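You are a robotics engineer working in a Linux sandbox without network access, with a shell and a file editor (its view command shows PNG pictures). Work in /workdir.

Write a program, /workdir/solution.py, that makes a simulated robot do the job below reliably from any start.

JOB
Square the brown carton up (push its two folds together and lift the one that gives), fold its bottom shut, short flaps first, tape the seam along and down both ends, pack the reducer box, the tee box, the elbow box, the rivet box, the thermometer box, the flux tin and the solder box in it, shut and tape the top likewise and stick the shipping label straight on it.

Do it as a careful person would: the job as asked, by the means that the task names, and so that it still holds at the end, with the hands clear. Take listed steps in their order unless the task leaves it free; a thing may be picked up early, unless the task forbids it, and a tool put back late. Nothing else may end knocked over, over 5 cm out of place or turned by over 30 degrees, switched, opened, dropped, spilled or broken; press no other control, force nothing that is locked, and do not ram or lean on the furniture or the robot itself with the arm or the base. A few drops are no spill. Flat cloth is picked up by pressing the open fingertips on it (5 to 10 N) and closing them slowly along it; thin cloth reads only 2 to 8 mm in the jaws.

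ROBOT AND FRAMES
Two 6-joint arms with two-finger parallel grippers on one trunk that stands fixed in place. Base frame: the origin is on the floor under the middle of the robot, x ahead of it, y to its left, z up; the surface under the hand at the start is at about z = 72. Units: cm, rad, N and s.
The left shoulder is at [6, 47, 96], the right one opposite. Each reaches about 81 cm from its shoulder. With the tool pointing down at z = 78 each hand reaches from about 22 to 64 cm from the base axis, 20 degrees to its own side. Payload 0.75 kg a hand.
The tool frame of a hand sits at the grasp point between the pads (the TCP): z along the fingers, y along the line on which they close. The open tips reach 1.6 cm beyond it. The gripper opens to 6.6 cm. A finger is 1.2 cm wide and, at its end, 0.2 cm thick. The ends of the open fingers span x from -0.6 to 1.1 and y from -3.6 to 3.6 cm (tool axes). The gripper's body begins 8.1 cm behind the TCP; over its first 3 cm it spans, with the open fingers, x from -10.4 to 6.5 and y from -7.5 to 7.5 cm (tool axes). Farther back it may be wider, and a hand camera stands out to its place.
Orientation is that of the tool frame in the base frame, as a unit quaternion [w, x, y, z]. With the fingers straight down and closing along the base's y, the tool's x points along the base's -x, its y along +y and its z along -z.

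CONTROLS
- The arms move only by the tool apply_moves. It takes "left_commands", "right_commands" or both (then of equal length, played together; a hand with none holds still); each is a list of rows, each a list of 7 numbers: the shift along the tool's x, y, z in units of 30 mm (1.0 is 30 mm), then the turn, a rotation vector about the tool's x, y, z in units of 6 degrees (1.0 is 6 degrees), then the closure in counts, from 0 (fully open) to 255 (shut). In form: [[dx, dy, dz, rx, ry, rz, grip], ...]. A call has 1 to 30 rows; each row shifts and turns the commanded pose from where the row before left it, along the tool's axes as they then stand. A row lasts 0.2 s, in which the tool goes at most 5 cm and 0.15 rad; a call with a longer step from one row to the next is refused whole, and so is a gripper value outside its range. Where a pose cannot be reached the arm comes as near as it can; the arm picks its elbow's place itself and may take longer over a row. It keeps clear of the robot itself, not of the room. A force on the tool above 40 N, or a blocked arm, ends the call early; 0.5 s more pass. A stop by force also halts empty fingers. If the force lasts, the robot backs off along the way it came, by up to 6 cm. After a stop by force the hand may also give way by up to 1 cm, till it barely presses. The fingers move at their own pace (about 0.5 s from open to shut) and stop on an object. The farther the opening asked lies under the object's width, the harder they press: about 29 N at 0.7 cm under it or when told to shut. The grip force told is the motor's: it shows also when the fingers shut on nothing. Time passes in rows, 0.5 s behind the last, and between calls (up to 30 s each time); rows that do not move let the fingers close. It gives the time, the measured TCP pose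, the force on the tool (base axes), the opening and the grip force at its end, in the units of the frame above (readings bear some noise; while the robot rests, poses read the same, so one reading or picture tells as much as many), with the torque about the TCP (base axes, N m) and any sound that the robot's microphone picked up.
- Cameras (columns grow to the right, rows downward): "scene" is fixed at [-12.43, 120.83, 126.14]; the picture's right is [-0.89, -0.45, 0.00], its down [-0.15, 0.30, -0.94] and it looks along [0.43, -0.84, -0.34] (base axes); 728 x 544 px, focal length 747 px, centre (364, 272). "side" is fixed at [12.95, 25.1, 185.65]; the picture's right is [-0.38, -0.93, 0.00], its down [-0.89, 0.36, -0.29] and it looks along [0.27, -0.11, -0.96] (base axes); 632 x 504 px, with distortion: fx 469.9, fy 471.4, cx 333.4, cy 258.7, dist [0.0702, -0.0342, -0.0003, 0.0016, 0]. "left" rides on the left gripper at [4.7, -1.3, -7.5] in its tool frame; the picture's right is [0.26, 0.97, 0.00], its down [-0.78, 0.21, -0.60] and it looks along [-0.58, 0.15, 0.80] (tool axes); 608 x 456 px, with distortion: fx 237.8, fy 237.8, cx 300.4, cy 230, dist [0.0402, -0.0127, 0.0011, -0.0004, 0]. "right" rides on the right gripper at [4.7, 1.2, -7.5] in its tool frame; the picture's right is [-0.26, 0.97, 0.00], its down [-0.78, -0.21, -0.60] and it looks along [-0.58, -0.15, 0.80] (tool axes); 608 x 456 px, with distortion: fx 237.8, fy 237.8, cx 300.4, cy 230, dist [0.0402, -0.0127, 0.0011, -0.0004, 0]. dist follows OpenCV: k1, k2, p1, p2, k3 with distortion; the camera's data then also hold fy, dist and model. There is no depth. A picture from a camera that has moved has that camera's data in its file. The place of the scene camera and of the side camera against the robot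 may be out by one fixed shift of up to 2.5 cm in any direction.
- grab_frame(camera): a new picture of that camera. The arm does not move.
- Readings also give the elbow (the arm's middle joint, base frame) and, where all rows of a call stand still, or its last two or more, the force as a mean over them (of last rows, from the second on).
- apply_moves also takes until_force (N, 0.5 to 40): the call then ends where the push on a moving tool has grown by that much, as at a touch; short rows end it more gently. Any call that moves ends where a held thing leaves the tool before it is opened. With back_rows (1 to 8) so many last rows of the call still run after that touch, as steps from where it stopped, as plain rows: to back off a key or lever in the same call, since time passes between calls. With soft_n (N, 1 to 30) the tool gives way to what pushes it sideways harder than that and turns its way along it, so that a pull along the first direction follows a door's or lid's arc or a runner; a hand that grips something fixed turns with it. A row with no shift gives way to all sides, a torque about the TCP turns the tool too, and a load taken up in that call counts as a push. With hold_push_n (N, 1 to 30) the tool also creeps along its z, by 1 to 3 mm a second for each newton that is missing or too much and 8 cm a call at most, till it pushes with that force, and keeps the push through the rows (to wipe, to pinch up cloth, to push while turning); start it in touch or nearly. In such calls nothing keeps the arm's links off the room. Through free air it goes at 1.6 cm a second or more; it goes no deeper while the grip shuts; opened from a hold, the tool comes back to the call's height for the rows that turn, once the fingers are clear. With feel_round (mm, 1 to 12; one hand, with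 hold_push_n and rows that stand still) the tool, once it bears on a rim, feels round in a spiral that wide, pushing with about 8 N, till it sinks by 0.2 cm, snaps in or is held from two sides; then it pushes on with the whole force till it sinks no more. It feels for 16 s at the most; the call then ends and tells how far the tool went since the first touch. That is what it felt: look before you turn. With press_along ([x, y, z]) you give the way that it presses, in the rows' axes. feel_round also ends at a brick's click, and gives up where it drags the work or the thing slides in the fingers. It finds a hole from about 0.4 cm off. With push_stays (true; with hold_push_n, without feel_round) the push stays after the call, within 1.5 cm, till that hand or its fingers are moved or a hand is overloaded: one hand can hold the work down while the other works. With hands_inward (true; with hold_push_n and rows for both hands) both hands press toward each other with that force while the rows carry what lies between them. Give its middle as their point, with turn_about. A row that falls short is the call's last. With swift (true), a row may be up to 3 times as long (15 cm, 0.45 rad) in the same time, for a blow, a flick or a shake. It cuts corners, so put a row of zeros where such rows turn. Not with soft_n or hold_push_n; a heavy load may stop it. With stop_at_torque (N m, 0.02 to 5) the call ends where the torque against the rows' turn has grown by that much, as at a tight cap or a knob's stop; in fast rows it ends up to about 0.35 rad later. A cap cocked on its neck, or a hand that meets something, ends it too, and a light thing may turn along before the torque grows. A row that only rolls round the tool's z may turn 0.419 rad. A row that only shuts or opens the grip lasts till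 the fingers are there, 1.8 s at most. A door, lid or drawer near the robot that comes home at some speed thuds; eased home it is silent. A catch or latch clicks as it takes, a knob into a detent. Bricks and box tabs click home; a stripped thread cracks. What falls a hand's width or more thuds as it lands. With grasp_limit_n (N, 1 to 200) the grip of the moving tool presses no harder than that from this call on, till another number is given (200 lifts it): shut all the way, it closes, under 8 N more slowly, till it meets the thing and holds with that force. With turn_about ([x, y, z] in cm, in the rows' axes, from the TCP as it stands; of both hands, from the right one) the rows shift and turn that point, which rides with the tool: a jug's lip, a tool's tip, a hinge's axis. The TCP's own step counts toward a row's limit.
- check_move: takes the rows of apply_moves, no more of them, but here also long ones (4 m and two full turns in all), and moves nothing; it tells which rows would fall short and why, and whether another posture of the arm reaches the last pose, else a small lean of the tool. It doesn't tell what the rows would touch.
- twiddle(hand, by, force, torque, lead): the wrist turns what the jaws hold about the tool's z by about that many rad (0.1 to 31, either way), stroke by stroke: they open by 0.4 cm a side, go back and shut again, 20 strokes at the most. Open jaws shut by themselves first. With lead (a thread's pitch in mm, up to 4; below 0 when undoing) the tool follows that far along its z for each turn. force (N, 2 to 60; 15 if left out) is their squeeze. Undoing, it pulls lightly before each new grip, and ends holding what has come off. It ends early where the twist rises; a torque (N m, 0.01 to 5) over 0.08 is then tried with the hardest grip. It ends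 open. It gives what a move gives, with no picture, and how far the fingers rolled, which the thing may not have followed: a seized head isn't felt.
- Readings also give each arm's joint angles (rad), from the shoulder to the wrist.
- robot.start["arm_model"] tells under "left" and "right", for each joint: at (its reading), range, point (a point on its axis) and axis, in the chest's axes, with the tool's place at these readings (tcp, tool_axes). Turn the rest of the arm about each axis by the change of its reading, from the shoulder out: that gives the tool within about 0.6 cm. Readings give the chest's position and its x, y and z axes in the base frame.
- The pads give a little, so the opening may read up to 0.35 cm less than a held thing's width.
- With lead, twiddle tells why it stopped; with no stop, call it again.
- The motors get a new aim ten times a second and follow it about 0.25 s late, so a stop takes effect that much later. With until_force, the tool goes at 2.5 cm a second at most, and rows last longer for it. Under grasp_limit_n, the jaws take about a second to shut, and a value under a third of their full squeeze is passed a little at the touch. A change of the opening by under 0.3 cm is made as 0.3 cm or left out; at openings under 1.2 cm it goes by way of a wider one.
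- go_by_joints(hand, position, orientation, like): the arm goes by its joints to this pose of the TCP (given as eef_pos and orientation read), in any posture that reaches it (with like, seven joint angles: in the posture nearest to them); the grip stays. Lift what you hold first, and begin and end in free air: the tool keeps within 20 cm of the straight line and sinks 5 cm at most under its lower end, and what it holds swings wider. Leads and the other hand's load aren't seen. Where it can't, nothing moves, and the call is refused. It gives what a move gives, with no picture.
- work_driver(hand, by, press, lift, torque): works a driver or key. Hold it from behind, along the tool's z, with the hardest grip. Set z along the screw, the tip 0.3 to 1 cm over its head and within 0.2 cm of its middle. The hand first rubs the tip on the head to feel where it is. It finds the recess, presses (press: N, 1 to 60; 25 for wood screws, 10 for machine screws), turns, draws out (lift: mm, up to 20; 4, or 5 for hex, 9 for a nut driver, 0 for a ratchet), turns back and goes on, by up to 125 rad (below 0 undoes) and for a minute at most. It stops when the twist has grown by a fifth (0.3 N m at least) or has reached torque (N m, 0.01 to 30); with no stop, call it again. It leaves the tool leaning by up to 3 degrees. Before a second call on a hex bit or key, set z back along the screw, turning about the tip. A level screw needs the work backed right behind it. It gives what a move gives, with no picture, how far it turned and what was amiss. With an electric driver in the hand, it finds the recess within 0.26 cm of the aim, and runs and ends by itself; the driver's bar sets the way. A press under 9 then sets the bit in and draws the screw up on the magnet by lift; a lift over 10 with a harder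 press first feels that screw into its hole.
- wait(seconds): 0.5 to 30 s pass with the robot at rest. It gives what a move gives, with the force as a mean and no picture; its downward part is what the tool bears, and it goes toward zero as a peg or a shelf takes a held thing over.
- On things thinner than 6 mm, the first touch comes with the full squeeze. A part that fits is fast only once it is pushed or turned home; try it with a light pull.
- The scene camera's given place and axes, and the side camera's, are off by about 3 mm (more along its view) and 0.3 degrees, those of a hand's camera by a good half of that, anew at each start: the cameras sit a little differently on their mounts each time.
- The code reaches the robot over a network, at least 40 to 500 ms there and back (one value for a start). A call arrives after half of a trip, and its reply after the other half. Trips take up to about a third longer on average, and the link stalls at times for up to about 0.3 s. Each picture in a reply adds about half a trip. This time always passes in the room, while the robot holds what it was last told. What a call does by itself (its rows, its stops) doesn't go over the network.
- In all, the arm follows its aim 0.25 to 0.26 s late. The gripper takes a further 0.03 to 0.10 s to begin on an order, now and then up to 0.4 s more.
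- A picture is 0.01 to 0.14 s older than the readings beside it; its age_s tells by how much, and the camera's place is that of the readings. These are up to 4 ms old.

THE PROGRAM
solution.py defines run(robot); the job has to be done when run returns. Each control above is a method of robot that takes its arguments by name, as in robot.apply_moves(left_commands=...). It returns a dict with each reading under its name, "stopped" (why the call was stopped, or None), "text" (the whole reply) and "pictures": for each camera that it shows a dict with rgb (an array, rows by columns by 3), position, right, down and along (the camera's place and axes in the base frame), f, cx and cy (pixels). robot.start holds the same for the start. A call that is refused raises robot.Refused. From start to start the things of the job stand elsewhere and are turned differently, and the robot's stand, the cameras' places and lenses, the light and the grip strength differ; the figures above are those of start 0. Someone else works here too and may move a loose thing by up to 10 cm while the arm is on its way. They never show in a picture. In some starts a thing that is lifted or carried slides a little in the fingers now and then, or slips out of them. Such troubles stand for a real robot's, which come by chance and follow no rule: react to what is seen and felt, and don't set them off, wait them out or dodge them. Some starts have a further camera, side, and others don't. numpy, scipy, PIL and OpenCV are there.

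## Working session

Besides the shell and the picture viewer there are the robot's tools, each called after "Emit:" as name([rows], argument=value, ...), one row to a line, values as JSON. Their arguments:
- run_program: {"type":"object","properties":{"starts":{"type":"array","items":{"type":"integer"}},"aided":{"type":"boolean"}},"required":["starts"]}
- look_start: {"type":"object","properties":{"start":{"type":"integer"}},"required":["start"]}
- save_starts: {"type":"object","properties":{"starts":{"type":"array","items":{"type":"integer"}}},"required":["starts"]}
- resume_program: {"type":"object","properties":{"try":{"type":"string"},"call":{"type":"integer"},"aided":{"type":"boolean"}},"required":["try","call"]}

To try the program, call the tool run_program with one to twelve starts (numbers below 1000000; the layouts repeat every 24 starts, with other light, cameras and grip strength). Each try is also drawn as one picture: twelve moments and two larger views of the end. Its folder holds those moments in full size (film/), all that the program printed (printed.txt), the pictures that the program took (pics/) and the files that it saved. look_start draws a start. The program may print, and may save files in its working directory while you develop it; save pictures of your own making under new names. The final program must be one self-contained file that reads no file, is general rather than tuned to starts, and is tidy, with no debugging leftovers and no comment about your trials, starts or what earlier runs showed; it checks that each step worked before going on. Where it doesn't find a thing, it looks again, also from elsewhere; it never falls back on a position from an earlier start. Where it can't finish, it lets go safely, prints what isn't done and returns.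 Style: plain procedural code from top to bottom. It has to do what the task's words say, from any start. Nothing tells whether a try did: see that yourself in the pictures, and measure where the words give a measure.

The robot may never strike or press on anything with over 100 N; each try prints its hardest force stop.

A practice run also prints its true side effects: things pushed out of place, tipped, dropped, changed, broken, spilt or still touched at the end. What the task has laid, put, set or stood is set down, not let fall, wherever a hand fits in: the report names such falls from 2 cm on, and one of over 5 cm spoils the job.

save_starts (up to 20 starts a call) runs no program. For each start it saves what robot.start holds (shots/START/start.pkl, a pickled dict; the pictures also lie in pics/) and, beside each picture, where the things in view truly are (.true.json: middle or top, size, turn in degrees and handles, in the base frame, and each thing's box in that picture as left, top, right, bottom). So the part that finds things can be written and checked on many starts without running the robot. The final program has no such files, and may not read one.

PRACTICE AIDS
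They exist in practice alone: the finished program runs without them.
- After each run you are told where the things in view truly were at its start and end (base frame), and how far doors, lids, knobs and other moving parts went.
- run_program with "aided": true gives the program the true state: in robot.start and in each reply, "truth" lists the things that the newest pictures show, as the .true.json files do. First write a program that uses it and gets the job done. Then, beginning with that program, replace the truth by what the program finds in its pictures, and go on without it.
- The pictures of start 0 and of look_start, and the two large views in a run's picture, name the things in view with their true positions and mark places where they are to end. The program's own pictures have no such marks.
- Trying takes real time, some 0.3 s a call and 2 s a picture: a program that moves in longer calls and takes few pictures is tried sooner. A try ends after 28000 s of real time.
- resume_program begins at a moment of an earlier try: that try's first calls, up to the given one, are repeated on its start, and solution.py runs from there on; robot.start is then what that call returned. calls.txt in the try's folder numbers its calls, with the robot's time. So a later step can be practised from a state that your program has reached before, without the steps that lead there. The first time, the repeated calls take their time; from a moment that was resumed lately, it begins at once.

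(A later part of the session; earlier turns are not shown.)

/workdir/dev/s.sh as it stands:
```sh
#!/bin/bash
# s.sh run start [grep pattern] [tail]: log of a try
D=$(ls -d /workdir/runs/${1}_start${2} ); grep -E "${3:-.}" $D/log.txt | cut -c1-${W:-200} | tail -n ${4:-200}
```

```bash
cd /workdir; cat dev/src/10_geometry.py dev/src/20_arm.py dev/src/30_motion.py
```

```text
"""Squares up a flat carton, tapes its bottom, packs it, tapes its top and labels it.

Lengths are in cm, forces in N, joint angles in rad and all other angles in degrees.
"""
import itertools
import re
from collections import namedtuple
from types import SimpleNamespace

import cv2
import numpy as np
from scipy.spatial.transform import Rotation


class Trouble(Exception):
    """A step has not done what it should."""


S = SimpleNamespace()  # the robot and all that is known about it and the table
HANDS = ("left", "right")
TABLE = 72.0
X, Y, Z = np.eye(3)


def check(condition, complaint):
    if not condition:
        raise Trouble(complaint)


# ---------------------------------------------------------------- geometry

def vec(*values):
    return np.array(values, float)


def norm(v):
    return float(np.linalg.norm(v))


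def unit(v):
    return np.asarray(v, float) / norm(v)


def cos(degrees):
    return np.cos(np.radians(degrees))


def sin(degrees):
    return np.sin(np.radians(degrees))


def wrap(degrees, period=360):
    return (degrees + period / 2) % period - period / 2


def heading(azimuth):
    return vec(cos(azimuth), sin(azimuth), 0)


def azimuth_of(v):
    return float(np.degrees(np.arctan2(v[1], v[0])))


def rotation(rotvec):
    return Rotation.from_rotvec(rotvec).as_matrix()


def rotvec_of(R):
    return Rotation.from_matrix(R).as_rotvec()


def turn(axis, degrees):
    return rotation(np.radians(degrees) * axis)


def frame(z, y):
    """Axes with the given z, and with y as near as can be to the given y."""
    z = unit(z)
    y = unit(y - z * (y @ z))
    return np.column_stack([np.cross(y, z), y, z])


def grid(*axes):
    return np.stack(np.meshgrid(*axes, indexing="ij"), -1).reshape(-1, len(axes))


def span(reach, step):
    """Evenly spaced values from -reach to reach, with 0 among them."""
    count = int(round(reach / step))
    return step * np.arange(-count, count + 1)


def placed(points, pose):
    """Points of a thing that stands at pose = (x, y, yaw)."""
    return np.asarray(points, float) @ turn(Z, pose[2]).T + vec(pose[0], pose[1], 0)


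def gap_to_block(points, low, high):
    """Distances of points from a block with these corners; negative inside it."""
    beyond = np.maximum(np.asarray(low) - points, points - np.asarray(high))
    return np.linalg.norm(np.maximum(beyond, 0), axis=-1) + np.minimum(beyond.max(-1), 0)


def least_squares(residuals, x, middle, sigma, scale, rounds=3):
    """Robust Gauss-Newton fit of x, which beforehand is known to be middle +- sigma."""
    for _ in range(rounds):
        r = residuals(x)
        J = np.column_stack([(residuals(x + step) - r) * 1e3 for step in np.diag(sigma) * 1e-3])
        weighted = J.T / (1 + (r / scale) ** 2) / 4
        x = x - sigma * np.linalg.solve(weighted @ J + np.eye(len(x)), weighted @ r + (x - middle) / sigma)
    return x


# ---------------------------------------------------------------- the arms

SHOULDER = {"left": vec(6, 47, 96), "right": vec(6, -47, 96)}
MIRROR = {"left": -1, "right": 1}
UPPER_ARM, FOREARM, HAND_LENGTH = np.hypot(30, 5.955), 30.0, 19.97
ELBOW_BEND = np.arctan2(5.955, 30)
LOWEST = vec(-3.054, -1.815, 0.035, -3.054, -1.8326, -3.054)
HIGHEST = vec(3.054, 1.2217, 3.1067, 3.054, 2.199, 3.054)
GIVE = np.radians(vec(0.78, 0.2, 0.17, 2, 0.33, 2.5))  # how far the joints yield per N m
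OPEN = 6.6


def about_z(angle):
    c, s = np.cos(angle), np.sin(angle)
    return np.array([[c, -s, 0], [s, c, 0], [0, 0, 1]])


def about_y(angle):
    c, s = np.cos(angle), np.sin(angle)
    return np.array([[c, 0, s], [0, 1, 0], [-s, 0, c]])


def joints_in(reply, hand):
    return np.delete(np.array(reply[hand + "_joint angles"], float), 2)


def tool_pose(hand, q):
    m = MIRROR[hand]
    waist = about_z(m * q[0])
    forearm = waist @ about_y(q[1] + q[2])
    R = forearm @ about_z(m * q[3]) @ about_y(q[4]) @ about_z(m * q[5])
    elbow = SHOULDER[hand] + UPPER_ARM * (waist @ about_y(q[1] + ELBOW_BEND))[:, 2]
    return elbow + FOREARM * forearm[:, 2] + HAND_LENGTH * R[:, 2], R


def wrist_of(hand, p, R):
    """The middle of the wrist, from the shoulder."""
    return p - HAND_LENGTH * R[:, 2] - SHOULDER[hand]


def postures(hand, p, R):
    """The two sets of joint angles that bring the tool to a pose, or as near to it as the arm reaches."""
    m = MIRROR[hand]
    wrist = wrist_of(hand, p, R)
    d = min(norm(wrist), UPPER_ARM + FOREARM - 0.01)
    waist = np.arctan2(wrist[1], wrist[0])
    lean = np.arctan2(np.hypot(wrist[0], wrist[1]), wrist[2])
    upper = lean - np.arccos((UPPER_ARM ** 2 + d ** 2 - FOREARM ** 2) / (2 * UPPER_ARM * d))
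    fore = lean + np.arccos((FOREARM ** 2 + d ** 2 - UPPER_ARM ** 2) / (2 * FOREARM * d))
    M = (about_z(waist) @ about_y(fore)).T @ R
    return [vec(m * waist, upper - ELBOW_BEND, fore - upper + ELBOW_BEND,
                m * np.arctan2(s * M[1, 2], s * M[0, 2]), s * np.arccos(np.clip(M[2, 2], -1, 1)),
                m * np.arctan2(s * M[2, 1], -s * M[2, 0])) for s in (1, -1)]


def posture_near(hand, p, R, near):
    """The joint angles for a pose that follow on smoothly from those given."""
    choices = postures(hand, p, R)
    for q in choices:
        q[[3, 5]] += 2 * np.pi * np.round((near - q)[[3, 5]] / (2 * np.pi))
    return min(choices, key=lambda q: np.abs(q - near).sum())


def jacobian(hand, q):
    """Motion of the tool (m, rad) per rad of each joint."""
    p, R = tool_pose(hand, q)
    moved = [tool_pose(hand, q + step) for step in 1e-5 * np.eye(6)]
    return np.column_stack([np.r_[(p2 - p) / 100, rotvec_of(R2 @ R.T)] for p2, R2 in moved]) / 1e-5


DOWNWARD = np.diag([-1.0, 1, -1])
TO_JOINTS = {hand: np.linalg.inv(jacobian(hand, postures(hand, SHOULDER[hand] + vec(32, 0, -16), DOWNWARD)[0]))
             for hand in HANDS}


def joint_offsets(hand, error):
    """How far the joints are off their readings, from the tool's shift and turn in a middling pose."""
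    return TO_JOINTS[hand] @ error[6:]


# ---------------------------------------------------------------- poses to aim at

Aim = namedtuple("Aim", "p R opening push", defaults=(None, np.zeros(6)))  # push: force (N) and torque (N m)
NO_FORCE = np.zeros(3)


def leaning(azimuth, tilt, roll=0):
    """The tool leaning from straight down toward an azimuth; unrolled, its camera is on the trailing side."""
    return turn(Z, azimuth) @ turn(Y, -tilt) @ DOWNWARD @ turn(Z, roll)


def tips_at(point, R, opening=None, force=NO_FORCE):
    return Aim(point - 1.6 * R[:, 2], R, opening, np.r_[force, NO_FORCE])


def corner_at(point, R, opening=None, force=NO_FORCE):
    """Aims the fingertips' corners that lie away from the camera."""
    return tips_at(point + 0.6 * R[:, 0], R, opening, force)


def shifted(aim, shift):
    return Aim(aim.p + shift, aim.R, aim.opening)


def backed(aim, distance):
    return shifted(aim, -distance * aim.R[:, 2])


def measured(hand):
    return Aim(*tool_pose(hand, true_joints(hand)))


def aimed(hand):
    arm = S.arm[hand]
    return Aim(*tool_pose(hand, arm.q), arm.opening, arm.push)


def true_joints(hand):
    return joints_in(S.reply, hand) + joint_offsets(hand, S.errors[hand])


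def opening_of(hand):
    return S.reply[hand + "_opening"]


# ---------------------------------------------------------------- keeping clear

HAND_PARTS = {hand: [((-2.5, -7.5, -10.7), (2.5, 7.5, -8.1)), ((-2.8, -3, -22), (2.8, 3, -10.5)),
                     ((-10.8, -2.4, -13.8), (-2.5, 2.4, -10.2)),
                     ((4.2, 1.25 * m - 1.2, -9.4), (6.6, 1.25 * m + 1.2, -6.8))] for hand, m in MIRROR.items()}


def block_points(low, high):
    """Points along the edges of a block."""
    axes = [np.linspace(a, b, int((b - a) / 2) + 2) for a, b in zip(low, high)]
    points = grid(*axes)
    return points[((points == low) | (points == high)).sum(1) >= 2]


BODY_POINTS = {hand: np.vstack([block_points(*part) for part in parts]) for hand, parts in HAND_PARTS.items()}


def finger_points(opening):
    a, b, outer, s = grid([-1, 1], [-1, 1], [0, 1], [0, 1, 2, 3, 4, 5, 6, 8]).T
    stout = np.minimum(s, 6)
    return np.column_stack([a * (0.6 + 0.36 * stout), b * (opening / 2 + outer * (0.2 + 0.4 * stout)), 1.6 - s])


def hand_points(hand, opening, load=None):
    """Points on a hand and on the blocks that it carries, in the tool's axes."""
    load = S.arm[hand].load if load is None else load
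    return np.vstack([finger_points(opening), BODY_POINTS[hand]] + [block_points(*part) for part in load])


def hand_blocks(hand, aim):
    wide = S.arm[hand].opening / 2
    fingers = [((-1.4, -wide - 1, -1.5), (1.4, wide + 1, 1.6)), ((-2.6, -wide - 2.4, -8), (2.6, wide + 2.4, -1.5))]
    return [(aim.p, aim.R, low, high) for low, high in HAND_PARTS[hand] + fingers + S.arm[hand].load]


def gaps(points, blocks):
    """The distance of each point from the nearest block, given as origin, axes and two corners."""
    return np.min([gap_to_block((points - origin) @ R, low, high) for origin, R, low, high in blocks], 0)


def room(points, aims, blocks):
    """The least distance from the blocks of points that ride with the tool, at each of these poses."""
    return gaps(np.array([aim[0] + points @ aim[1].T for aim in aims]), blocks).min(1)


# ---------------------------------------------------------------- moving

Row = namedtuple("Row", "q opening push")


def adopt(hand):
    """Takes the pose in which the arm stands as the commanded one, as the robot does after a stop."""
    arm = S.arm[hand]
    arm.q, arm.sent = true_joints(hand), tool_pose(hand, joints_in(S.reply, hand))
    arm.push, arm.way, arm.bias = np.zeros((3, 6))


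def as_read(hand, q):
    return np.clip(q - joint_offsets(hand, S.errors[hand]) - S.arm[hand].bias, LOWEST + 0.004, HIGHEST - 0.004)


def command(hand, row):
    """The robot's row for these joint angles, led by what friction, weight and the push take away."""
    arm = S.arm[hand]
    arm.way = np.clip(arm.way + (row.q - arm.q) / 0.002, -1, 1)
    arm.q, arm.opening, arm.push = row
    weight = norm(wrist_of(hand, *tool_pose(hand, row.q))[:2]) / 9.5
    lead = np.radians(vec(0.12, 0.15 + 0.09 * weight, 0.47, 0.2, 0.25, 0.12) * arm.way - vec(0, 0.1 * weight, 0, 0, 0, 0))
    if row.push.any():
        lead += GIVE * (jacobian(hand, row.q).T @ row.push)
    (p0, R0), (p, R) = arm.sent, tool_pose(hand, as_read(hand, row.q + lead))
    shift, spin = (p - p0) @ R0, rotvec_of(R0.T @ R)
    shift *= 4.95 / max(norm(shift), 4.95)
    spin *= 0.149 / max(norm(spin), 0.149)
    arm.sent = p0 + R0 @ shift, R0 @ rotation(spin)
    return [*map(float, shift / 3), *map(float, np.degrees(spin) / 6), float(np.clip(255 * (1 - row.opening / OPEN), 0, 255))]


def play(rows, free=False):
    """Plays each hand's rows. Where they end in free air, the arm's error there is learnt."""
    count = max(map(len, rows.values()))
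    audit(rows)  #D
    for first in range(0, count, 30):
        commands = {hand + "_commands": [command(hand, own[min(i, len(own) - 1)]) for i in range(first, min(first + 30, count))]
                    for hand, own in rows.items()}
        S.reply = S.robot.apply_moves(**commands)
        S.heard += re.findall(r"\w+", S.reply["text"].partition("heard:")[2].partition("\n")[0])
        report(rows)  #D
        for hand in HANDS:
            if S.reply["stopped"] or (hand in rows and hand + " hand out of reach" in S.reply["text"]):
                adopt(hand)
        check(not S.reply["stopped"], S.reply["stopped"])
    for hand in rows if free else ():
        S.arm[hand].bias += np.clip(true_joints(hand) - S.arm[hand].q, -0.03, 0.03) * vec(0.6, 0.6, 0.6, 0.2, 0.6, 0.2)


def straight_rows(hand, q, start, aim, count):
    spin = rotvec_of(start.R.T @ aim.R)
    rows = []
    for share in np.arange(1, count + 1) / count:
        q = posture_near(hand, start.p + share * (aim.p - start.p), start.R @ rotation(share * spin), q)
        rows.append(Row(q, start.opening if aim.opening is None else aim.opening, start.push + share * (aim.push - start.push)))
    return rows


def rows_needed(start, aim, step, spin=0.125):
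    steps = norm(aim.p - start.p) / step, norm(rotvec_of(start.R.T @ aim.R)) / spin, norm(aim.push - start.push) / 3
    return int(max(steps) + 0.999) or 1


def move(step=4.0, spin=0.125, rest=0, free=False, **ways):
    """Moves one hand or both, in step, along straight lines through their lists of aims."""
    ways = {hand: way if isinstance(way, list) else [way] for hand, way in ways.items()}
    rows = {hand: [Row(S.arm[hand].q, S.arm[hand].opening, S.arm[hand].push)] for hand in ways}
    for i in range(max(map(len, ways.values()))):
        legs = {hand: (Aim(*tool_pose(hand, rows[hand][-1].q), *rows[hand][-1][1:]), way[min(i, len(way) - 1)])
                for hand, way in ways.items()}
        count = max(rows_needed(*leg, step, spin) for leg in legs.values())
        for hand, leg in legs.items():
            rows[hand] += straight_rows(hand, rows[hand][-1].q, *leg, count)
    play({hand: own[1:] + own[-1:] * rest for hand, own in rows.items()}, free)


def set_fingers(hand, opening):
    arm = S.arm[hand]
    play({hand: [Row(arm.q, opening, arm.push)] * 4})


def settle(*hands):
    """Brings hands in free air closer to their aims."""
    for _ in range(2):
        astray = [hand for hand in hands if norm(measured(hand).p - aimed(hand).p) > 0.2]
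        for hand in astray:
            lag = S.arm[hand].q - true_joints(hand)
            S.arm[hand].way = np.where(np.abs(lag) > 0.002, np.sign(lag), S.arm[hand].way)
        if astray:
            play({hand: [Row(S.arm[hand].q, S.arm[hand].opening, S.arm[hand].push)] * 2 for hand in astray}, True)


def joint_paths(hand, aims):
    """For both postures of the wrist: the room (rad) to joint limits, stretched elbow and wrist, and the path."""
    paths = []
    for q in postures(hand, aims[0].p, aims[0].R):
        path = [q]
        for start, aim in zip(aims, aims[1:]):
            path += [row.q for row in straight_rows(hand, path[-1], start, aim, rows_needed(start, aim, 5, 0.25))]
        read = np.array(path) - joint_offsets(hand, S.errors[hand])
        margins = read - LOWEST, HIGHEST - read, read[:, 2] - ELBOW_BEND, np.abs(read[:, 4])
        paths.append((min(margin.min() for margin in margins), np.array(path)))
    return paths


def effort(hand, q):
    """How much it takes to get to these joint angles."""
    return np.abs(q - S.arm[hand].q).sum() + 3 * (q[4] * S.arm[hand].q[4] < 0)


def posture_for(hand, aims):
    """Joint angles for the first of the aims from which the arm can follow the others."""
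    margin, path = max(joint_paths(hand, aims), key=lambda choice: min(choice[0], 0.25) - 0.005 * effort(hand, choice[1][0]))
    if margin < 0.12: note("   MARGIN", hand, round(margin, 2), path[0], path.min(0), path.max(0))  #D
    return path[0]


def ease(hand, aims):
    """How much room (rad), up to what is ample, the joints have along these aims."""
    return min(0.4, max(margin for margin, _ in joint_paths(hand, aims)))


def joint_rows(hand, start, goal):
    poses = [Aim(*tool_pose(hand, q)) for q in np.linspace(start, goal, 11)]
    speed = max(max(norm(b.p - a.p) / 4.2, norm(rotvec_of(a.R.T @ b.R)) / 0.13) for a, b in zip(poses, poses[1:]))
    return list(np.linspace(start, goal, int(max(10 * speed, np.abs(goal - start).max() / 0.16)) + 2)[1:])


def detour(hand, q, shift):
    """Joint angles along a straight line from q."""
    start = Aim(*tool_pose(hand, q))
    return [q] + [row.q for row in straight_rows(hand, q, start, shifted(start, shift), int(norm(shift) / 4) + 1)]


def clear_route(hand, goal, opening):
    """A way out, across and in to these joint angles that keeps the hand clear of everything."""
    other = HANDS[hand == "left"]
    blocks = obstacles() + hand_blocks(other, aimed(other))
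    points = hand_points(hand, max(opening, S.arm[hand].opening))
    aside = -MIRROR[hand] * Y
    shifts = [0 * Z, 6 * Z, 12 * Z, 6 * Z + 10 * aside, 19 * Z, 14 * Z + 18 * aside]
    wanted = min(3.0, room(points, [tool_pose(hand, q) for q in (S.arm[hand].q, goal)], blocks).min() - 0.2)
    best = (-np.inf,)
    for out, back in sorted(itertools.product(shifts, shifts), key=lambda pair: norm(pair[0]) + norm(pair[1])):
        leaving, coming = detour(hand, S.arm[hand].q, out), detour(hand, goal, back)[::-1]
        between = joint_rows(hand, leaving[-1], coming[0])
        if min(np.min(np.array(leaving + coming) - LOWEST), np.min(HIGHEST - np.array(leaving + coming))) < -0.1:
            continue
        ends = room(points, [tool_pose(hand, q) for q in leaving + coming], blocks).min() - wanted
        middle = room(points, [tool_pose(hand, q) for q in between], blocks)
        share = np.linspace(0, 1, len(middle))
        score = min(ends, (middle - np.minimum(3.0, wanted + 1.0 * len(middle) * np.minimum(share, 1 - share))).min())
        if score > best[0]:
            best = (score, leaving[1:] if out.any() else [], between, coming[1:] if back.any() else [])
        if score >= 0:
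            break
    if best[0] < 0: note("   ROUTE", hand, round(best[0], 1), round(wanted, 1))  #D
    check(best[0] > -3, f"the {hand} hand finds no clear way")
    return best[1:]


def flip_wrist(hand, q):
    """Goes by joints to the wrist's other posture, which rows cannot reach."""
    arm = S.arm[hand]
    read = as_read(hand, q)
    p, R = tool_pose(hand, read)
    S.reply = S.robot.go_by_joints(hand=hand, position=p.tolist(), like=np.insert(read, 2, 0).tolist(),
                                   orientation=np.roll(Rotation.from_matrix(R).as_quat(), 1).tolist())
    arm.q, arm.sent = q, (p, R)
    report([hand])  #D
    if S.reply["stopped"]:
        adopt(hand)
    check(not S.reply["stopped"], S.reply["stopped"])


def travel(hand, *aims, goal=None):
    """Takes a hand through free air to the first aim, in a posture that also suits the later ones."""
    goal = posture_for(hand, aims) if goal is None else goal
    opening = S.arm[hand].opening if aims[0].opening is None else aims[0].opening
    leaving, between, coming = clear_route(hand, goal, opening)
    rows = [Row(q, S.arm[hand].opening, aims[0].push) for q in leaving]
    if goal[4] * S.arm[hand].q[4] < 0:
        if rows:
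            play({hand: rows})
        flip_wrist(hand, between[-1])
        rows, between = [], between[-1:]
    play({hand: rows + [Row(q, opening, aims[0].push) for q in between + coming]}, True)
```

```bash
cd /workdir; cat dev/src/55_things.py dev/src/60_table.py dev/src/95_run.py; cat dev/devtools.py
```

```text
# ---------------------------------------------------------------- finding the things

# The carton is 24 x 17 inside. Its pose is that of its middle, with the azimuth of its seam toward the left end.
HALF_LENGTH, HALF_WIDTH, HALF_HEIGHT, FLAP, CARD = 12.0, 8.5, 5.05, 8.5, 0.35
Stance = namedtuple("Stance", "tilt skirt height")  # turn about the seam, length below the walls, the middle's z
LYING = Stance(-90, FLAP, TABLE + HALF_WIDTH + CARD)
BOTTOM_UP = Stance(0, FLAP, TABLE + FLAP + HALF_HEIGHT)
HALF_TURNED = Stance(-90, CARD, TABLE + HALF_WIDTH + CARD)
UPRIGHT = Stance(0, CARD, TABLE + CARD + HALF_HEIGHT)
FLAP_SIDES = ((X, HALF_LENGTH, HALF_WIDTH, CARD), (-X, HALF_LENGTH, HALF_WIDTH, CARD),
              (-Y, HALF_WIDTH, HALF_LENGTH, 0), (Y, HALF_WIDTH, HALF_LENGTH, 0))  # left, right, back, front


def carton_faces(stance, angles):
    """The four walls, then the four upper flaps folded in by these angles."""
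    walls, flaps = [], []
    for (out, far, half, lower), angle in zip(FLAP_SIDES, angles):
        along = np.cross(Z, out)
        walls.append((out * (far + CARD) - along * (half + 0.2) + (HALF_HEIGHT - lower) * Z,
                      2 * (half + 0.2) * along, (lower - 2 * HALF_HEIGHT - stance.skirt) * Z))
        hinge = out * far + (HALF_HEIGHT - lower) * Z + 0.25 * (out * cos(angle) + Z * sin(angle))
        flaps.append((hinge - along * (half - 0.1), 2 * (half - 0.1) * along, FLAP * (Z * cos(angle) - out * sin(angle))))
    tilt = turn(X, stance.tilt)
    return [(tilt @ o + stance.height * Z, tilt @ u, tilt @ v) for o, u, v in walls + flaps]


def carton_parts(stance, angles, choices, eye):
    """The edges in sight of the walls, and of each flap at each of the angles that it may have."""
    faces = carton_faces(stance, angles)
    walls = [edge for o, u, v in faces[:4] for edge in (line(o, o + v), line(o + v, o + u + v))]
    parts = [[card_edges(np.vstack(walls), faces, eye)]]
    for i, choice in enumerate(choices):
        parts.append([])
        for angle in choice:
            o, u, v = carton_faces(stance, [angle] * 4)[4 + i]
            edges = [line(o, o + v), line(o + u, o + u + v), line(o + v, o + u + v)]
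            hinge = [line(faces[i][0], faces[i][0] + faces[i][1])]
            broad = abs(unit(np.cross(u, v)) @ unit(o + u / 2 - eye)) > 0.15
            covered = i < 2 and min(angles[2:]) > 80
            edges = hinge if covered else edges + hinge * int(angle > 22 and broad)
            parts[-1].append(card_edges(np.vstack(edges), faces[:4 + i] + faces[5 + i:] + [(o, u, v)], eye))
    return parts


def fit_carton(views, stance, pose, flaps, reach=3.0):
    """The carton's pose, its flaps' angles and the share of its edges seen.

    Each flap is given by its angle, or by the least and the greatest that it may have.
    """
    choices = [np.arange(f[0], f[1] + 1, 4.0) if np.ndim(f) else [f] for f in flaps]
    angles = [np.mean(f) for f in flaps]
    for reach, swing, step in ((reach, 3 * reach, 0.5), (1, 3, 0.25), (0.3, 1.2, 0.1)):
        pose, chosen, share = search(views, lambda eye: carton_parts(stance, angles, choices, eye), pose, reach, swing, step)
        angles = [choice[k] for choice, k in zip(choices, chosen[1:])]
        if step < 0.5:
            choices = [a + span(4, 2) if len(choice) > 1 else choice for a, choice in zip(angles, choices)]
    return pose, angles, share


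# Colours as light, warmth and green, measured from those of the table.
COLOURS = [("blue", -0.15, -0.9, 0.09), ("green", -0.15, -0.42, 0.26), ("yellow", -0.08, 0.45, 0.25),
           ("red", -0.05, 0.15, -0.2), ("red", -0.45, 0.55, -0.45), ("white", 0.28, -0.4, 0.03),
           ("orange", -0.15, 0.55, 0.02), ("black", -0.5, -0.42, 0.02), ("black", -1.1, -0.45, 0.02),
           ("board", -0.25, -0.44, 0.08), ("board", -0.5, -0.42, 0.1), ("brown", 0, 0, 0.02), ("brown", -0.45, 0.1, 0.02)]
ITEMS = {"reducer box": ("blue", 7.2, 4.6, 4.0), "tee box": ("green", 7.0, 4.4, 3.2),
         "elbow box": ("yellow", 6.6, 4.2, 2.8), "rivet box": ("red", 5.2, 3.6, 2.6),
         "thermometer box": ("white", 7.4, 4.4, 3.0), "flux tin": ("orange", 4.4, 4.4, 2.8),
         "solder box": ("black", 4.8, 4.4, 3.6)}


def coloured(view, colour):
    """1 where the picture has this colour."""
    image = np.dstack([view.light, view.warmth, view.green]) - S.wood[view.camera].astype(np.float32)
    gaps = [(((image - np.float32(known[1:])) * np.float32([1, 1, 3])) ** 2).sum(2) for known in COLOURS]
    return np.float32([known[0] == colour for known in COLOURS])[np.argmin(gaps, 0)]


def near(place, reach):
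    return np.linalg.norm(MAP[..., :2] - place[:2], axis=-1) < reach


def item_edges(name, eye):
    _, length, width, height = ITEMS[name]
    if name == "flux tin":
        return ring((0, 0, BOARD + height), width / 2, 0.3)
    faces = block_faces((-length / 2, -width / 2, BOARD), (length / 2, width / 2, BOARD + height))
    return in_sight(rims(faces, 0.4), faces, eye)


def find_item(name, views, place, reach):
    """The pose of an item within reach of a place, or None."""
    colour, length, width, height = ITEMS[name]
    likeness = from_above(views, lambda view: coloured(view, colour), BOARD + height - 0.4)
    pose, score = find_rectangle(likeness, (length, width), range(0, 180, 6), near(place, reach), 1.2)
    if score < 0.25:
        return None
    swing = 50 if length - width < 1 else 12
    pose, share = locate(views, lambda eye: item_edges(name, eye), pose, 1.2, swing * (name != "flux tin"))
    note("   found", name, pose, round(score, 2), round(share, 2))  #D
    return pose if share > 0.3 else None


# The gun's own axes run along its handle to the roller, toward its roll, and along the roller.
ROLLER, ROLL, HANDLE = vec(14.2, -5.1, 0), vec(3.8, 0.9, 0), vec(-9.15, -1.8, 0)
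GUN_LIES = BOARD + 2.9


def gun_edges(eye):
    handle = [line(vec(-15, side, GUN_LIES + 1.5), vec(-4, side, GUN_LIES + 1.5), 0.5) for side in (-2.9, -0.7)]
    return np.vstack([ring(ROLL + (GUN_LIES + 2.6) * Z, radius, 0.5) for radius in (5.35, 3.3)] + handle)


def find_gun(views, place, reach):
    """The pose of the tape gun lying on its side within reach of a place, or None."""
    red = from_above(views, lambda view: coloured(view, "red"), GUN_LIES + 1)
    pose, score = find_rectangle(red, (12, 2.6), range(-60, 75, 4), near(place[:2] + HANDLE[:2], reach), 1.2)
    if score < 0.4:
        return None
    pose[:2] = placed(-HANDLE, pose)[:2]
    pose, share = locate(views, gun_edges, pose, 2.1, 8)
    note("   found gun", pose, round(score, 2), round(share, 2))  #D
    return pose if share > 0.3 else None


LABEL_SIZE, LABEL_LIES = vec(11.4, 7.6), BOARD + 7.5


def find_label(views, place, reach, height):
    """The pose of the label at this height within reach of a place, or None."""
    white = from_above(views, lambda view: coloured(view, "white"), height)
    pose, score = find_rectangle(white, LABEL_SIZE, place[2] + span(48, 4), near(place, reach), 1.0)
    if score < 0.3:
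        return None
    edges = rims(block_faces((*-LABEL_SIZE / 2, height - 1), (*LABEL_SIZE / 2, height))[:1], 0.5)
    pose, share = locate(views, lambda eye: edges, pose, 1.2, 6)
    note("   found label", pose, round(score, 2), round(share, 2))  #D
    return pose if share > 0.3 else None


# ---------------------------------------------------------------- what stands where

DISC = ((5.35, 2.2), (4.2, 4.2), (2.2, 5.35))
GUN_PARTS = [(ROLL - vec(a, b, 2.9), ROLL + vec(a, b, 2.7)) for a, b in DISC] + [
    (HANDLE - vec(6.15, 1.1, 1.7), HANDLE + vec(6.15, 1.1, 1.7)), (vec(10, -6.3, -2.9), vec(15.4, -2.5, 2.7))]
LOOKOUTS = [((38, -14, 106), (42, -14), 0), ((28, -32, 102), (44, -18), 20), ((48, -22, 99), (43, -8), 60),
            ((33, -16, 97), (45, -30), -55), ((50, -38, 104), (43, -20), -90), ((42, -44, 100), (46, -40), 10)]


def parts_of(name):
    """The blocks, in its own axes, that stand for a thing on the table."""
    if name == "tape gun":
        return [(low + GUN_LIES * Z, high + GUN_LIES * Z) for low, high in GUN_PARTS]
    if name == "label feeder":
        return [((-1.8, -6, TABLE), (8.6, 6, LABEL_LIES)), ((-5.7, -3.8, LABEL_LIES - 0.2), (0, 3.8, LABEL_LIES))]
    length, width, height = ITEMS[name][1:] if name in ITEMS else FLAT_THINGS[name] + (0,)
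    return [((-length / 2, -width / 2, TABLE), (length / 2, width / 2, BOARD + height))]


def blocks_of(names):
    return [(vec(*S.things[name][:2], 0), turn(Z, S.things[name][2]), low, high)
            for name in names if name in S.things for low, high in parts_of(name)]


def carton_blocks(pose, flaps):
    blocks = []
    for o, u, v in carton_faces(S.stance, flaps):
        axes = turn(Z, pose[2]) @ np.column_stack([unit(u), unit(v), unit(np.cross(u, v))])
        blocks.append((placed(o, pose), axes, (0, 0, -0.2), (norm(u), norm(v), 0.2)))
    return blocks


def surroundings(without=()):
    """Blocks for the table, the robot, what stands at the back of the table, and the loose things."""
    back = max([59.0] + [pose[0] + 5 for name, pose in S.things.items() if name in ITEMS])
    fixed = [((0, -90, 0), (99, 90, TABLE)), ((-40, -65, 0), (17, 65, 83)), ((back, -25, 0), (99, 10, 77)),
             ((back + 4, -8, 0), (99, 75, 85)), ((back + 9, -8, 0), (99, 75, 98))]
    return [(0 * Z, np.eye(3), *block) for block in fixed] + blocks_of(set(S.things) - set(without))


def obstacles():
    return surroundings() + (carton_blocks(S.carton, S.flaps) if S.stance else [])


def lookout(hand, place, target, swing):
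    """A pose from which a hand's camera sees a place on the table; all three are given for the right hand."""
    mirror = vec(1, MIRROR[hand], 1)
    p = mirror * place
    return Aim(p, frame(mirror * vec(*target, TABLE) - p - 7.5 * Z, heading(90 + swing * MIRROR[hand])) @ turn(Y, 12))


def park(hand):
    """Takes a hand up and aside, out of the way and out of the overview."""
    travel(hand, Aim(vec(30, -42 * MIRROR[hand], 103), leaning(20 * MIRROR[hand], 10)))


def overview():
    return [look(S.overview)]


def survey():
    """Looks at the table from several places, which calibrates arms and cameras, and finds the things."""
    hand_views = []
    for place, target, swing in LOOKOUTS:
        goals = {hand: postures(hand, *lookout(hand, place, target, swing)[:2])[0] for hand in HANDS}
        play({hand: [Row(q, OPEN, np.zeros(6)) for q in joint_rows(hand, S.arm[hand].q, goals[hand])] for hand in HANDS})
        hand_views += [look(hand) for hand in HANDS]
    views = overview()
    S.things = calibrate(views, hand_views)
    for hand in HANDS:
        S.arm[hand].q = true_joints(hand)
    board = S.things["tape board"]
    gun = find_gun(views, board, 22)
    label = find_label(views, vec(*board[:2], board[2] + 90), 20, LABEL_LIES)
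    check(gun is not None and label is not None, "the tape gun or the label is not to be seen")
    S.things.update({"tape gun": gun, "label feeder": label})
    for name in ITEMS:
        pose = find_item(name, views + hand_views[-2:-1], S.things["order board"], 19)
        if pose is not None:
            S.things[name] = pose
    compare_things()  #D


def see_flat_things():
    """Finds the flat carton and the boards anew."""
    views = overview()
    things = np.array(list(find_flat_things(views).values()))
    for window in (8, 5, 4):
        misfit = match_outlines(views[0], things, window)
        things = least_squares(lambda x: misfit(None, x.reshape(3, 3)), things.ravel(), things.ravel(),
                               np.tile([3, 3, 5], 3), window / 4).reshape(3, 3)
    S.things["carton"] = things[0]
    compare_things()  #D


def see_carton(*flaps):
    """Finds the carton anew; each flap is given by its angle or by the range in which it may be."""
    flaps = flaps or S.flaps
    pose, angles, share = fit_carton(overview(), S.stance, S.carton, flaps)
    compare_carton(pose, angles, share)  #D
    check(share > 0.25, "the carton is not where it should be")
    S.carton, S.flaps = pose, angles


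def footprint_gap(pose, length, width):
    """The distance from the boards of a rectangle on the table."""
    outline = block_points((-length / 2, -width / 2, TABLE + 0.5), (length / 2, width / 2, TABLE + 0.6))
    return gaps(placed(outline, pose), blocks_of(["order board", "tape board"])).min()


def free_spot(x, y, azimuth):
    """The place nearest to x, y at which the carton stands well clear of the boards."""
    def cost(pose):
        return norm((pose - (x, y, azimuth)) * vec(1.5, 1, 0)) + 4 * max(0, 2.5 - footprint_gap(pose, 25, 18))
    return min(grid(x + span(2, 1), y + span(10, 0.5), [azimuth]), key=cost)

# ---------------------------------------------------------------- the job

STEPS = [("look over the table", survey), ("square the carton up", square_up), ("lock it square", lock_square),
         ("stand it on its top", stand_up), ("fold the short bottom flaps", fold_short_flaps),
         ("fold the far bottom flap", fold_far_flap), ("turn the carton", turn_for_taping),
         ("fold the near bottom flap", fold_near_flap)]


def begin(robot):
    S.robot, S.reply, S.heard = robot, robot.start, []
    S.overview = "side" if "side" in robot.start["pictures"] else "scene"
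    S.errors = {"left": np.zeros(12), "right": np.zeros(12), S.overview: np.zeros(6)}
    S.things, S.stance = {}, None
    S.arm = {hand: SimpleNamespace(opening=OPEN, load=[]) for hand in HANDS}
    for hand in HANDS:
        adopt(hand)


def run(robot):
    robot = Spy(robot)  #D
    begin(robot)
    for number, (words, step) in enumerate(STEPS):
        if not checkpoint(number, words): continue  #D
        try:
            step()
        except (Trouble, robot.Refused) as trouble:
            note("TROUBLE", words, trouble); peek("side", "scene")  #D
            print(f"Could not {words}: {trouble}")
            return
    checkpoint(len(STEPS), "end")  #D

# ---- development only
import pickle,glob,os,time,sys
np.set_printoptions(precision=1,suppress=True,linewidth=200,legacy='1.25')
DEV=SimpleNamespace(n=0,move=0,clock=0,T={},fresh=[],first=0,pic=0,t0=time.process_time(),dry=False)
def note(*a):
    with open('log.txt','a') as f: print(' '.join(' '.join(map(str,a)).replace('[ ','[').replace('. ',' ').replace('.]',']').split()).replace('[ ','['),file=f)
class Spy:
    def __init__(s,r): s.r=r; s.start=r.start; s.Refused=r.Refused; s.take(r.start)
    def take(s,g):
        if g.get('truth'):
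            DEV.fresh=[t['name'].replace('brown carton ','') for t in g['truth']]; DEV.T.update(zip(DEV.fresh,g['truth']))
    def __getattr__(s,k):
        def f(**a):
            DEV.n+=1; g=getattr(s.r,k)(**a); s.take(g)
            if 'clock' in g: DEV.move,DEV.clock=DEV.n,g['clock']
            if k=='grab_frame' and not DEV.dry:
                c=a['camera']; DEV.pic+=1; os.makedirs('v',exist_ok=True); P=dict(g['pictures'][c]); cv2.imwrite(f'v/{DEV.n:03d}_{c}.png',P.pop('rgb')[...,::-1])
                pickle.dump(dict(pic=P,T={k:DEV.T[k] for k in DEV.fresh},S=state_of(),who=callers()),open(f'v/{DEV.n:03d}_{c}.pkl','wb'))
            return g
        return f
def state_of():
    d={k:v for k,v in vars(S).items() if k!='robot'}; d['reply']={k:v for k,v in S.reply.items() if k not in('pictures','truth','arm_model')}
    d['stance']=S.stance and tuple(S.stance); return d
def callers():
    f=sys._getframe(); out=[]
    while f: out.append((f.f_code.co_name,f.f_lineno)); f=f.f_back
    skip=('go_by_joints','callers','f','report','play','audit','move','travel','settle','set_fingers','flip_wrist','look','overview','peek','trace','run','<module>','<listcomp>')
    names=[n for n,l in out]; out=[o for o in out[:names.index('run') if 'run' in names else None] if o[0] not in skip]
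    return f'{out[0][0]}:{out[0][1]}' if out else ''
def report(rows):
    s=f"[{DEV.n} {S.reply['clock']:.0f}] {callers()}"
    for h in rows:
        m,a=measured(h),aimed(h); s+=f" {h[0]} p{m.p} d{m.p-a.p} a{np.degrees(norm(rotvec_of(m.R@a.R.T))):.0f} F{np.round(S.reply[h+'_wrist_force'])} o{opening_of(h):.2f}"
    if S.reply['stopped']: s+=' STOP '+S.reply['stopped'][11:110]
    for l in S.reply['text'].split('\n'):
        if 'out of reach' in l: s+=' SHORT '+l[:5]+l[57:170]
        if 'heard' in l: s+=' '+l
    note(s)
def audit(rows):
    if not S.things: return
    n=max(map(len,rows.values())); P={h:[Aim(*tool_pose(h,rows[h][min(i,len(rows[h])-1)].q)) if h in rows else aimed(h) for i in range(n)] for h in HANDS}
    for h,v in rows.items():
        pts=hand_points(h,v[-1].opening); o=HANDS[h=='left']; Q=np.array([r.q for r in v])-joint_offsets(h,S.errors[h]); m=np.minimum(Q-LOWEST,HIGHEST-Q)
        if m.min()<0.02: note(f'   LIMIT {callers()} {h} joint {m.min(0).argmin()+1} {m.min():.2f}')
        if np.abs(Q[:,4]).min()<0.1 and len(Q)>1: note(f'   SINGULAR {callers()} {h} {np.abs(Q[:,4]).min():.2f}')
        if Q[:,2].min()<0.3: note(f'   STRETCH {callers()} {h} {Q[:,2].min():.2f}')
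        G={k:room(pts,P[h],blocks_of([k])).min() for k in S.things if k!='carton'}; G['fixed']=room(pts,P[h],surroundings(S.things)[1:]).min()
        G['hand']=min(room(pts,[a],hand_blocks(o,b))[0] for a,b in zip(P[h],P[o]))
        for k,g in G.items():
            if g<0.3: note(f'   CLEAR {callers()} {h} {k} {g:.1f}')
def true_carton():
    T,F=DEV.T,DEV.fresh
    if 'brown carton' not in T: return None
    c=T['brown carton']; C=vec(*c['centre']); ex=heading(c['yaw']); O=None
    if 'back wall' in F and 'brown carton' in F: O=(C+vec(*T['back wall']['centre']))/2
    elif 'left wall' in F and 'right wall' in F: O=(vec(*T['left wall']['centre'])+vec(*T['right wall']['centre']))/2
    elif 'left wall' in F: O=vec(*T['left wall']['centre'])+12.175*ex
    elif 'right wall' in F: O=vec(*T['right wall']['centre'])-12.175*ex
    return O,c['yaw']%180
def truth_line():
    return ' '.join(f"{k.replace(' flap','').replace('bottom','b').replace('top','t')}={DEV.T[k]['now']:.0f}" for k in sorted(DEV.fresh) if 'now' in DEV.T[k] and abs(DEV.T[k]['now'])>1.5 and k not in('back wall','right wall'))
def peek(*cams):
    for c in cams: S.robot.grab_frame(camera=c)
    if DEV.fresh: note(f'   [{DEV.n}] truth',true_carton(),truth_line())
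def compare_carton(pose,angles,share):
    t=true_carton() if DEV.fresh else None
    note(f'   [{DEV.n}] SEEN {callers()}',pose,np.round(angles),f'{share:.2f} moved',pose-S.carton,*(('err',vec(*(pose-t[0])[:2],wrap(pose[2]-t[1],180)),'z',round(t[0][2],2),truth_line()) if t and t[0] is not None else ()))
def compare_things():
    s=f'   [{DEV.n}] THINGS'
    for k,p in S.things.items():
        t=DEV.T.get({'carton':'brown carton','tape gun':'red tape gun','label feeder':'shipping label'}.get(k,k))
        if t and (k=='carton' or DEV.n<30):
            c=vec(*t['centre'])+8.5*heading(t['yaw'])*(k=='carton'); s+=f" {k.split()[0]}{vec(*(p-c)[:2],wrap(p[2]-t['yaw']-90*(k=='label feeder'),180))}"
    note(s,'missing',[k for k in ITEMS if k not in S.things])
def checkpoint(number,words):
    if number==0 and S.robot.start['clock']>0:
        r=S.robot.start
        for f in sorted(glob.glob('/workdir/runs/*/ck/*.pkl'),key=os.path.getmtime)[::-1]:
            if f.endswith(f"_{r['clock']:.1f}.pkl"):
                K=pickle.load(open(f,'rb'))
                if np.abs(np.subtract(K['S']['reply']['left_eef_pos'],r['left_eef_pos'])).max()<0.5:
                    vars(S).update(K['S']); S.stance=S.stance and Stance(*S.stance); DEV.first,DEV.n,DEV.T=K['number'],K['move'],K['T']; DEV.move,DEV.clock=DEV.n,r['clock']
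                    DEV.first=[w for w,_ in STEPS].index(K['words']) if K['words']!='end' else K['number']; note('RESUMED',f); break
        else: raise SystemExit('no checkpoint')
    if number<DEV.first: return False
    note(f'CHECKPOINT {number} {words} call {DEV.move} cpu {time.process_time()-DEV.t0:.0f}')
    if not DEV.dry:
        os.makedirs('ck',exist_ok=True); pickle.dump(dict(S=state_of(),number=number,words=words,move=DEV.move,T=DEV.T),open(f'ck/{number:02d}_{DEV.move}_{DEV.clock:.1f}.pkl','wb'))
    return number<STOP_AT
```

```bash
cd /workdir; W=220 dev/s.sh 065 8 . 200 | head -90
```

```text
CHECKPOINT 0 look over the table call 0 cpu 0
[1 2] survey:1052 l p[37.8 14 106 ] d[-0.2 0 0 ] a1 F[-6 6 -5] o6.60 r p[38.1 -14 106 ] d[0.1 -0 0 ] a0 F[8 7 2] o6.60
[4 6] survey:1052 l p[28 31.9 102 ] d[0 -0.1 -0 ] a1 F[3 -2 2] o6.60 r p[27.8 -32.1 102.2] d[-0.2 -0.1 0.2] a1 F[3 2 2] o6.60
[7 10] survey:1052 l p[48.2 22.2 99.3] d[0.2 0.2 0.3] a1 F[-8 4 -3] o6.60 r p[48 -22 99.3] d[-0 0 0.3] a1 F[-8 -3 -3] o6.60
[10 16] survey:1052 l p[33.1 16.1 96.9] d[0.1 0.1 -0.1] a1 F[4 -6 1] o6.60 r p[32.8 -16.1 97.1] d[-0.2 -0.1 0.1] a1 F[4 5 1] o6.60
[13 20] survey:1052 l p[50.1 38.4 104.1] d[0.1 0.4 0.1] a0 F[-8 -1 -2] o6.60 r p[50.1 -38.4 104.1] d[0.1 -0.4 0.1] a1 F[-7 1 -2] o6.60
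[16 25] survey:1052 l p[42 44.1 99.9] d[0 0.1 -0.1] a0 F[6 -0 1] o6.60 r p[41.8 -44.1 99.6] d[-0.2 -0.1 -0.4] a1 F[7 0 0] o6.60
found carton [44.5 -5.5 -90 ] 0.57
found order board [38 34.5 6 ] 0.79
found tape board [46 -43 -79] 0.57
calibrated 0.45 [46 -5.6 -90 39.3 34.6 7.7 47.5 -43.4 -80.3] [-1.5 -0.2 0.2 3.7 -1.4 1.9] [-0.9 -0.1 0.6 3.5 -2.4 -0.7] [1.1 0 -0.3]
found gun [45.6 -34.6 9.2] 0.63 0.72
found label [55.6 -49 8.9] 0.66 0.5
found reducer box [32.5 45.4 10 ] 0.6 0.62
found tee box [42.9 46.8 4.8] 0.76 0.65
found elbow box [33.6 37.7 8.4] 0.79 0.67
found rivet box [43.9 39 11.2] 0.75 0.7
found thermometer box [34.6 30 5.6] 0.89 0.67
found flux tin [44.9 31.4 78 ] 0.36 0.79
found solder box [35.4 22.6 100 ] 0.45 0.35
[19] THINGS carton[0.6 0.2 -0 ] order[0.5 0.2 0.7] tape[0.6 0.2 -0.3] tape[0.4 0.4 -0.8] label[0.7 0.4 -1.1] reducer[0.4 0.1 1 ] tee[0.5 0.1 0.8] elbow[0.5 0.1 0.4] rivet[0.4 0 0.2] thermometer[0.4 0.1 0.6] flux[0.4 0.2 
CHECKPOINT 1 square the carton up call 16 cpu 9
squaring [46 -5.6 -90 ] [10.9 9.4 8.6] best [41 -6.1 -94 ] 0.15
[20 40] drag_flat_carton:1151 l p[45.7 9.6 82.1] d[-0.1 0 -0.2] a1 F[-6 5 1] o0.00
[21 42] drag_flat_carton:1151 r p[45.7 -20.6 83.5] d[-0 0.3 0.6] a1 F[-1 -0 2] o0.00
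[22 43] drag_flat_carton:1152 l p[45.9 9.8 76.8] d[0.2 0.2 0 ] a1 F[1 -1 2] o0.00 r p[45.4 -20.7 77.5] d[-0.4 0.1 0.1] a1 F[-0 0 2] o0.00
[23 49] drag_flat_carton:1153 l p[42.1 9.2 80 ] d[0.2 0.2 -0.3] a1 F[0 0 -4] o0.00 r p[39.8 -21.1 80.4] d[0.1 0.2 -0.5] a0 F[0 -0 -4] o0.00
[24 52] place_flat_carton:1164 l p[41 16.8 81.1] d[0.4 0.2 -0.2] a1 F[5 -5 -3] o0.00
[25 54] place_flat_carton:1165 r p[37 -28.3 83.1] d[0 0.1 -0.4] a1 F[5 2 -4] o2.50
found carton [41.5 -6 -93 ] 0.52
found order board [39 34.5 6 ] 0.37
found tape board [47.5 -43 -79 ] 0.43
[26] THINGS carton[0.6 0.2 0.2] order[0.5 0.2 0.7] tape[0.6 0.2 -0.3] tape[0.4 0.4 -0.8] label[0.7 0.4 -1.1] reducer[0.4 0.1 1 ] tee[0.5 0.1 0.8] elbow[0.5 0.1 0.4] rivet[0.4 0 0.2] thermometer[0.4 0.1 0.6] flux[0.4 0.2 
squaring [41.6 -5.9 -92.8] [1.7 0.5 0.7] best [42 -5.9 -98 ] 0.2
[27 58] square_up:1176 l p[42.1 16.8 78.7] d[0.3 0.1 0.5] a0 F[-4 3 2] o0.00 r p[39.2 -28 81.7] d[0.2 0.2 0.2] a1 F[-4 -2 1] o2.50
[28 59] square_up:1177 l p[42.3 16.7 75.9] d[0.5 0 0.3] a1 F[-2 1 2] o0.00 r p[38.9 -28.2 75.7] d[-0.1 -0 -0 ] a1 F[1 0 2] o2.50
[29 60] square_up:1178 l p[41.3 16.8 75.5] d[-0.4 0.1 -0.2] a1 F[-0 0 2] o0.00
[30 62] square_up:1178 l p[41.6 16.6 75.6] d[-0.1 -0.1 -0 ] a0 F[-2 1 2] o0.00
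[31 64] square_up:1180 l p[41.8 16.8 73.7] d[0 0.1 -0 ] a0 F[-6 5 10] o0.00 r p[38.9 -28.2 73.5] d[-0.2 0 -0.2] a1 F[-6 -4 8] o2.44
table felt -0.02 -0.15
[32 65] square_up:1183 l p[42.1 16.4 73.7] d[0.4 0.6 0 ] a1 F[-6 6 6] o0.00 r p[39 -27.1 73.8] d[-0.1 0.2 -0.2] a0 F[-3 -2 0] o2.50
[33 68] square_up:1194 l p[41.9 15.5 73.7] d[0.2 -0.2 0.1] a1 F[-2 24 3] o0.00 r p[39 -26.7 73.9] d[-0.1 0.6 -0.1] a1 F[-2 -22 1] o2.50
overshoot 0.8
[34 70] square_up:1194 l p[41.8 15.3 73.7] d[0.1 -0.1 0 ] a2 F[-1 20 2] o0.00 r p[38.6 -26.5 76.7] d[-0.5 0.8 -0.1] a2 F[1 -16 -3] o2.50
overshoot 0.8
[35 71] square_up:1194 l p[41.7 14.7 73.8] d[0 -0.2 0.1] a1 F[-4 13 1] o0.00 r p[38.8 -26.4 79.2] d[-0.3 0.8 0 ] a1 F[-1 -10 -4] o2.50
overshoot 0.9
[36 75] square_up:1194 l p[41.6 10.6 73.7] d[0.2 0.1 -0.2] a0 F[-6 9 4] o0.00 r p[38.8 -26.6 86 ] d[-0.3 0.5 -0.1] a1 F[5 -1 -3] o2.50
overshoot 0.3
[37 80] square_up:1194 l p[41.3 9 74.1] d[-0 -0.2 -0.1] a0 F[0 -0 1] o0.00 r p[39.3 -17.5 90 ] d[-0.2 0.5 0.4] a1 F[-4 -2 1] o2.50
overshoot 0.7
[38 81] square_up:1201 r p[39 -17.3 89.1] d[-0.3 -0 -0.6] a1 F[-3 -2 2] o2.50
[39 84] square_up:1202 l p[41.3 12 83.7] d[-0.2 -0.1 -0.5] a1 F[5 -4 -4] o0.00
[40] SEEN compare_carton:1529 [42.7 -6.2 99.4] [0 0 0 0] 0.39 moved [1 -2.3 12.2] err [0.7 -3.3 10.4] z 83.8 left wall=35
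CHECKPOINT 2 lock it square call 39 cpu 13
[41 87] lock_square:1231 l p[41.4 1.7 93.7] d[-0 -0.1 -0.4] a1 F[-4 4 1] o4.00
[42 89] lock_square:1232 l p[41.3 2.6 89.2] d[-0.1 0.8 -1.9] a3 F[-0 0 3] o4.00
[43 92] lock_square:1233 r p[44.2 -9.8 94.2] d[1.8 -2.6 -0.5] a2 F[-5 -17 -2] o3.94
[44 95] lock_square:1234 r p[42.9 -8.4 90.3] d[0.5 -1.2 -1 ] a1 F[2 -9 10] o4.00
[45 97] lock_square:1235 l p[41.5 2 94.7] d[0.1 0.2 -0.4] a1 F[2 -2 -4] o4.00
[46 99] lock_square:1236 l p[41.4 1.8 100.6] d[-0 -0 -0.5] a0 F[0 0 -4] o4.00
[47 102] lock_square:1236 l p[29.8 9 93.3] d[0.1 0.3 -1.1] a2 F[4 -4 -4] o4.00
[48 104] lock_square:1236 l p[29.6 9.1 82.2] d[-0.1 0.4 -0.3] a1 F[-2 2 3] o0.00
[49 106] lock_square:1237 l p[29.8 5.4 82.3] d[-7.5 5 -0.1] a40 F[-2 3 3] o0.00 SHORT left row 5 (row 5: the arm would meet the robot's body; short by 0.4 cm and 0.017 rad)
lock lag 0.0
[50] truth (array([44.2, 3.8, 87 ]), 91.0) left b=2 right b=2
[51 109] lock_square:1240 l p[30.9 2.3 81.8] d[1.2 -8.4 -0.6] a19 F[2 -5 -6] o0.00 SHORT left row 11 (row 11: the arm would meet the robot's body; short by 1.1 cm and 0.07 rad)
[52 112] lock_square:1241 r p[42.1 -7.1 96 ] d[-0.3 0.1 -0.3] a1 F[2 1 -5] o4.00
CHECKPOINT 3 stand it on its top call 52 cpu 13
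slant left (50, 45) 0.4
[53 115] tip_over:1279 l p[37.1 10.5 87.9] d[-0.4 -0.1 0.7] a1 F[-2 0 0] o3.03
slant right (50, 45) 0.4
[54 119] tip_over:1279 r p[43.2 -23.8 93.9] d[-0 0 -1.4] a2 F[4 1 -3] o4.00
[55 120] tip_over:1279 r p[42.8 -24 88.5] d[-0.4 -0.1 -0.7] a1 F[1 0 2] o3.00
[56] SEEN compare_carton:1529 [39.3 -3.1 87.2] [55 0 0 0] 0.46 moved [-3.4 3.1 -12.2] err [-8 -3.4 2.2] z 74.1 left wall=3
[57 123] tip_over:1282 l p[38.1 12.9 80.9] d[0.4 -0.1 0.6] a1 F[-3 2 3] o3.00 r p[36.1 -18.8 82 ] d[-0.1 0.1 -0.2] a1 F[0 1 3] o3.00
[58 125] tip_over:1283 l p[36 9.4 80.6] d[-1.7 -1.6 0.4] a4 F[-2 3 1] o3.00 r p[34.8 -15.3 82.3] d[-1.4 1.6 0.1] a4 F[-2 -2 2] o3.00
squeeze -3.2727529340745365
[59 130] tip_over:1285 l p[37.3 11 88.6] d[-1.1 -2 0.8] a3 F[-2 1 2] o3.00 r p[38.8 -13 88.1] d[-1.6 2 0.3] a2 F[-3 -2 2] o3.00
squeeze -3.979422965949418
[60 132] tip_over:1288 l p[38.4 15.5 87.6] d[0 -0 -0.3] a1 F[6 -3 -4] o3.00 r p[40 -17.5 87.2] d[-0.4 -0.1 -0.6] a1 F[7 3 -4] o3.00
[61 133] tip_over:1289 l p[38.6 17.1 96.9] d[0.2 0.2 0.1] a2 F[0 -1 -4] o3.00 r p[40.3 -18.8 96.3] d[-0.1 0.1 -0.6] a2 F[0 1 -3] o3.00
[62] SEEN compare_carton:1529 [39.4 -0.6 85.6] [38 0 0 0] 0.29 moved [0.4 0.4 -4.4] err [-8 -1 0.6] z 74.1
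CHECKPOINT 4 fold the short bottom flaps call 61 cpu 14
[63 136] fold_short_flaps:1356 r p[40.3 -18.9 102.5] d[-0.1 0.1 -0.4] a2 F[0 1 -3] o3.00
[64 140] fold_short_flaps:1356 r p[38.4 -18.2 100.5] d[0.3 0 -1.1] a1 F[4 3 -2] o3.00
[65 141] fold_short_flaps:1356 r p[38.2 -18.1 101.4] d[0.2 0.1 -0.3] a1 F[2 2 -2] o0.00
[66 143] fold_short_flaps:1362 l p[38.6 17.3 102.7] d[0.2 0.3 -0.1] a1 F[0 -1 -2] o3.00
[67 147] fold_short_flaps:1362 l p[38.6 9.9 103.8] d[-0.1 0 -1.5] a2 F[-6 6 -3] o3.00
[68 149] fold_short_flaps:1362 l p[38.6 9.9 97.8] d[-0.1 0.1 -1.5] a2 F[-0 -0 2] o6.60
```

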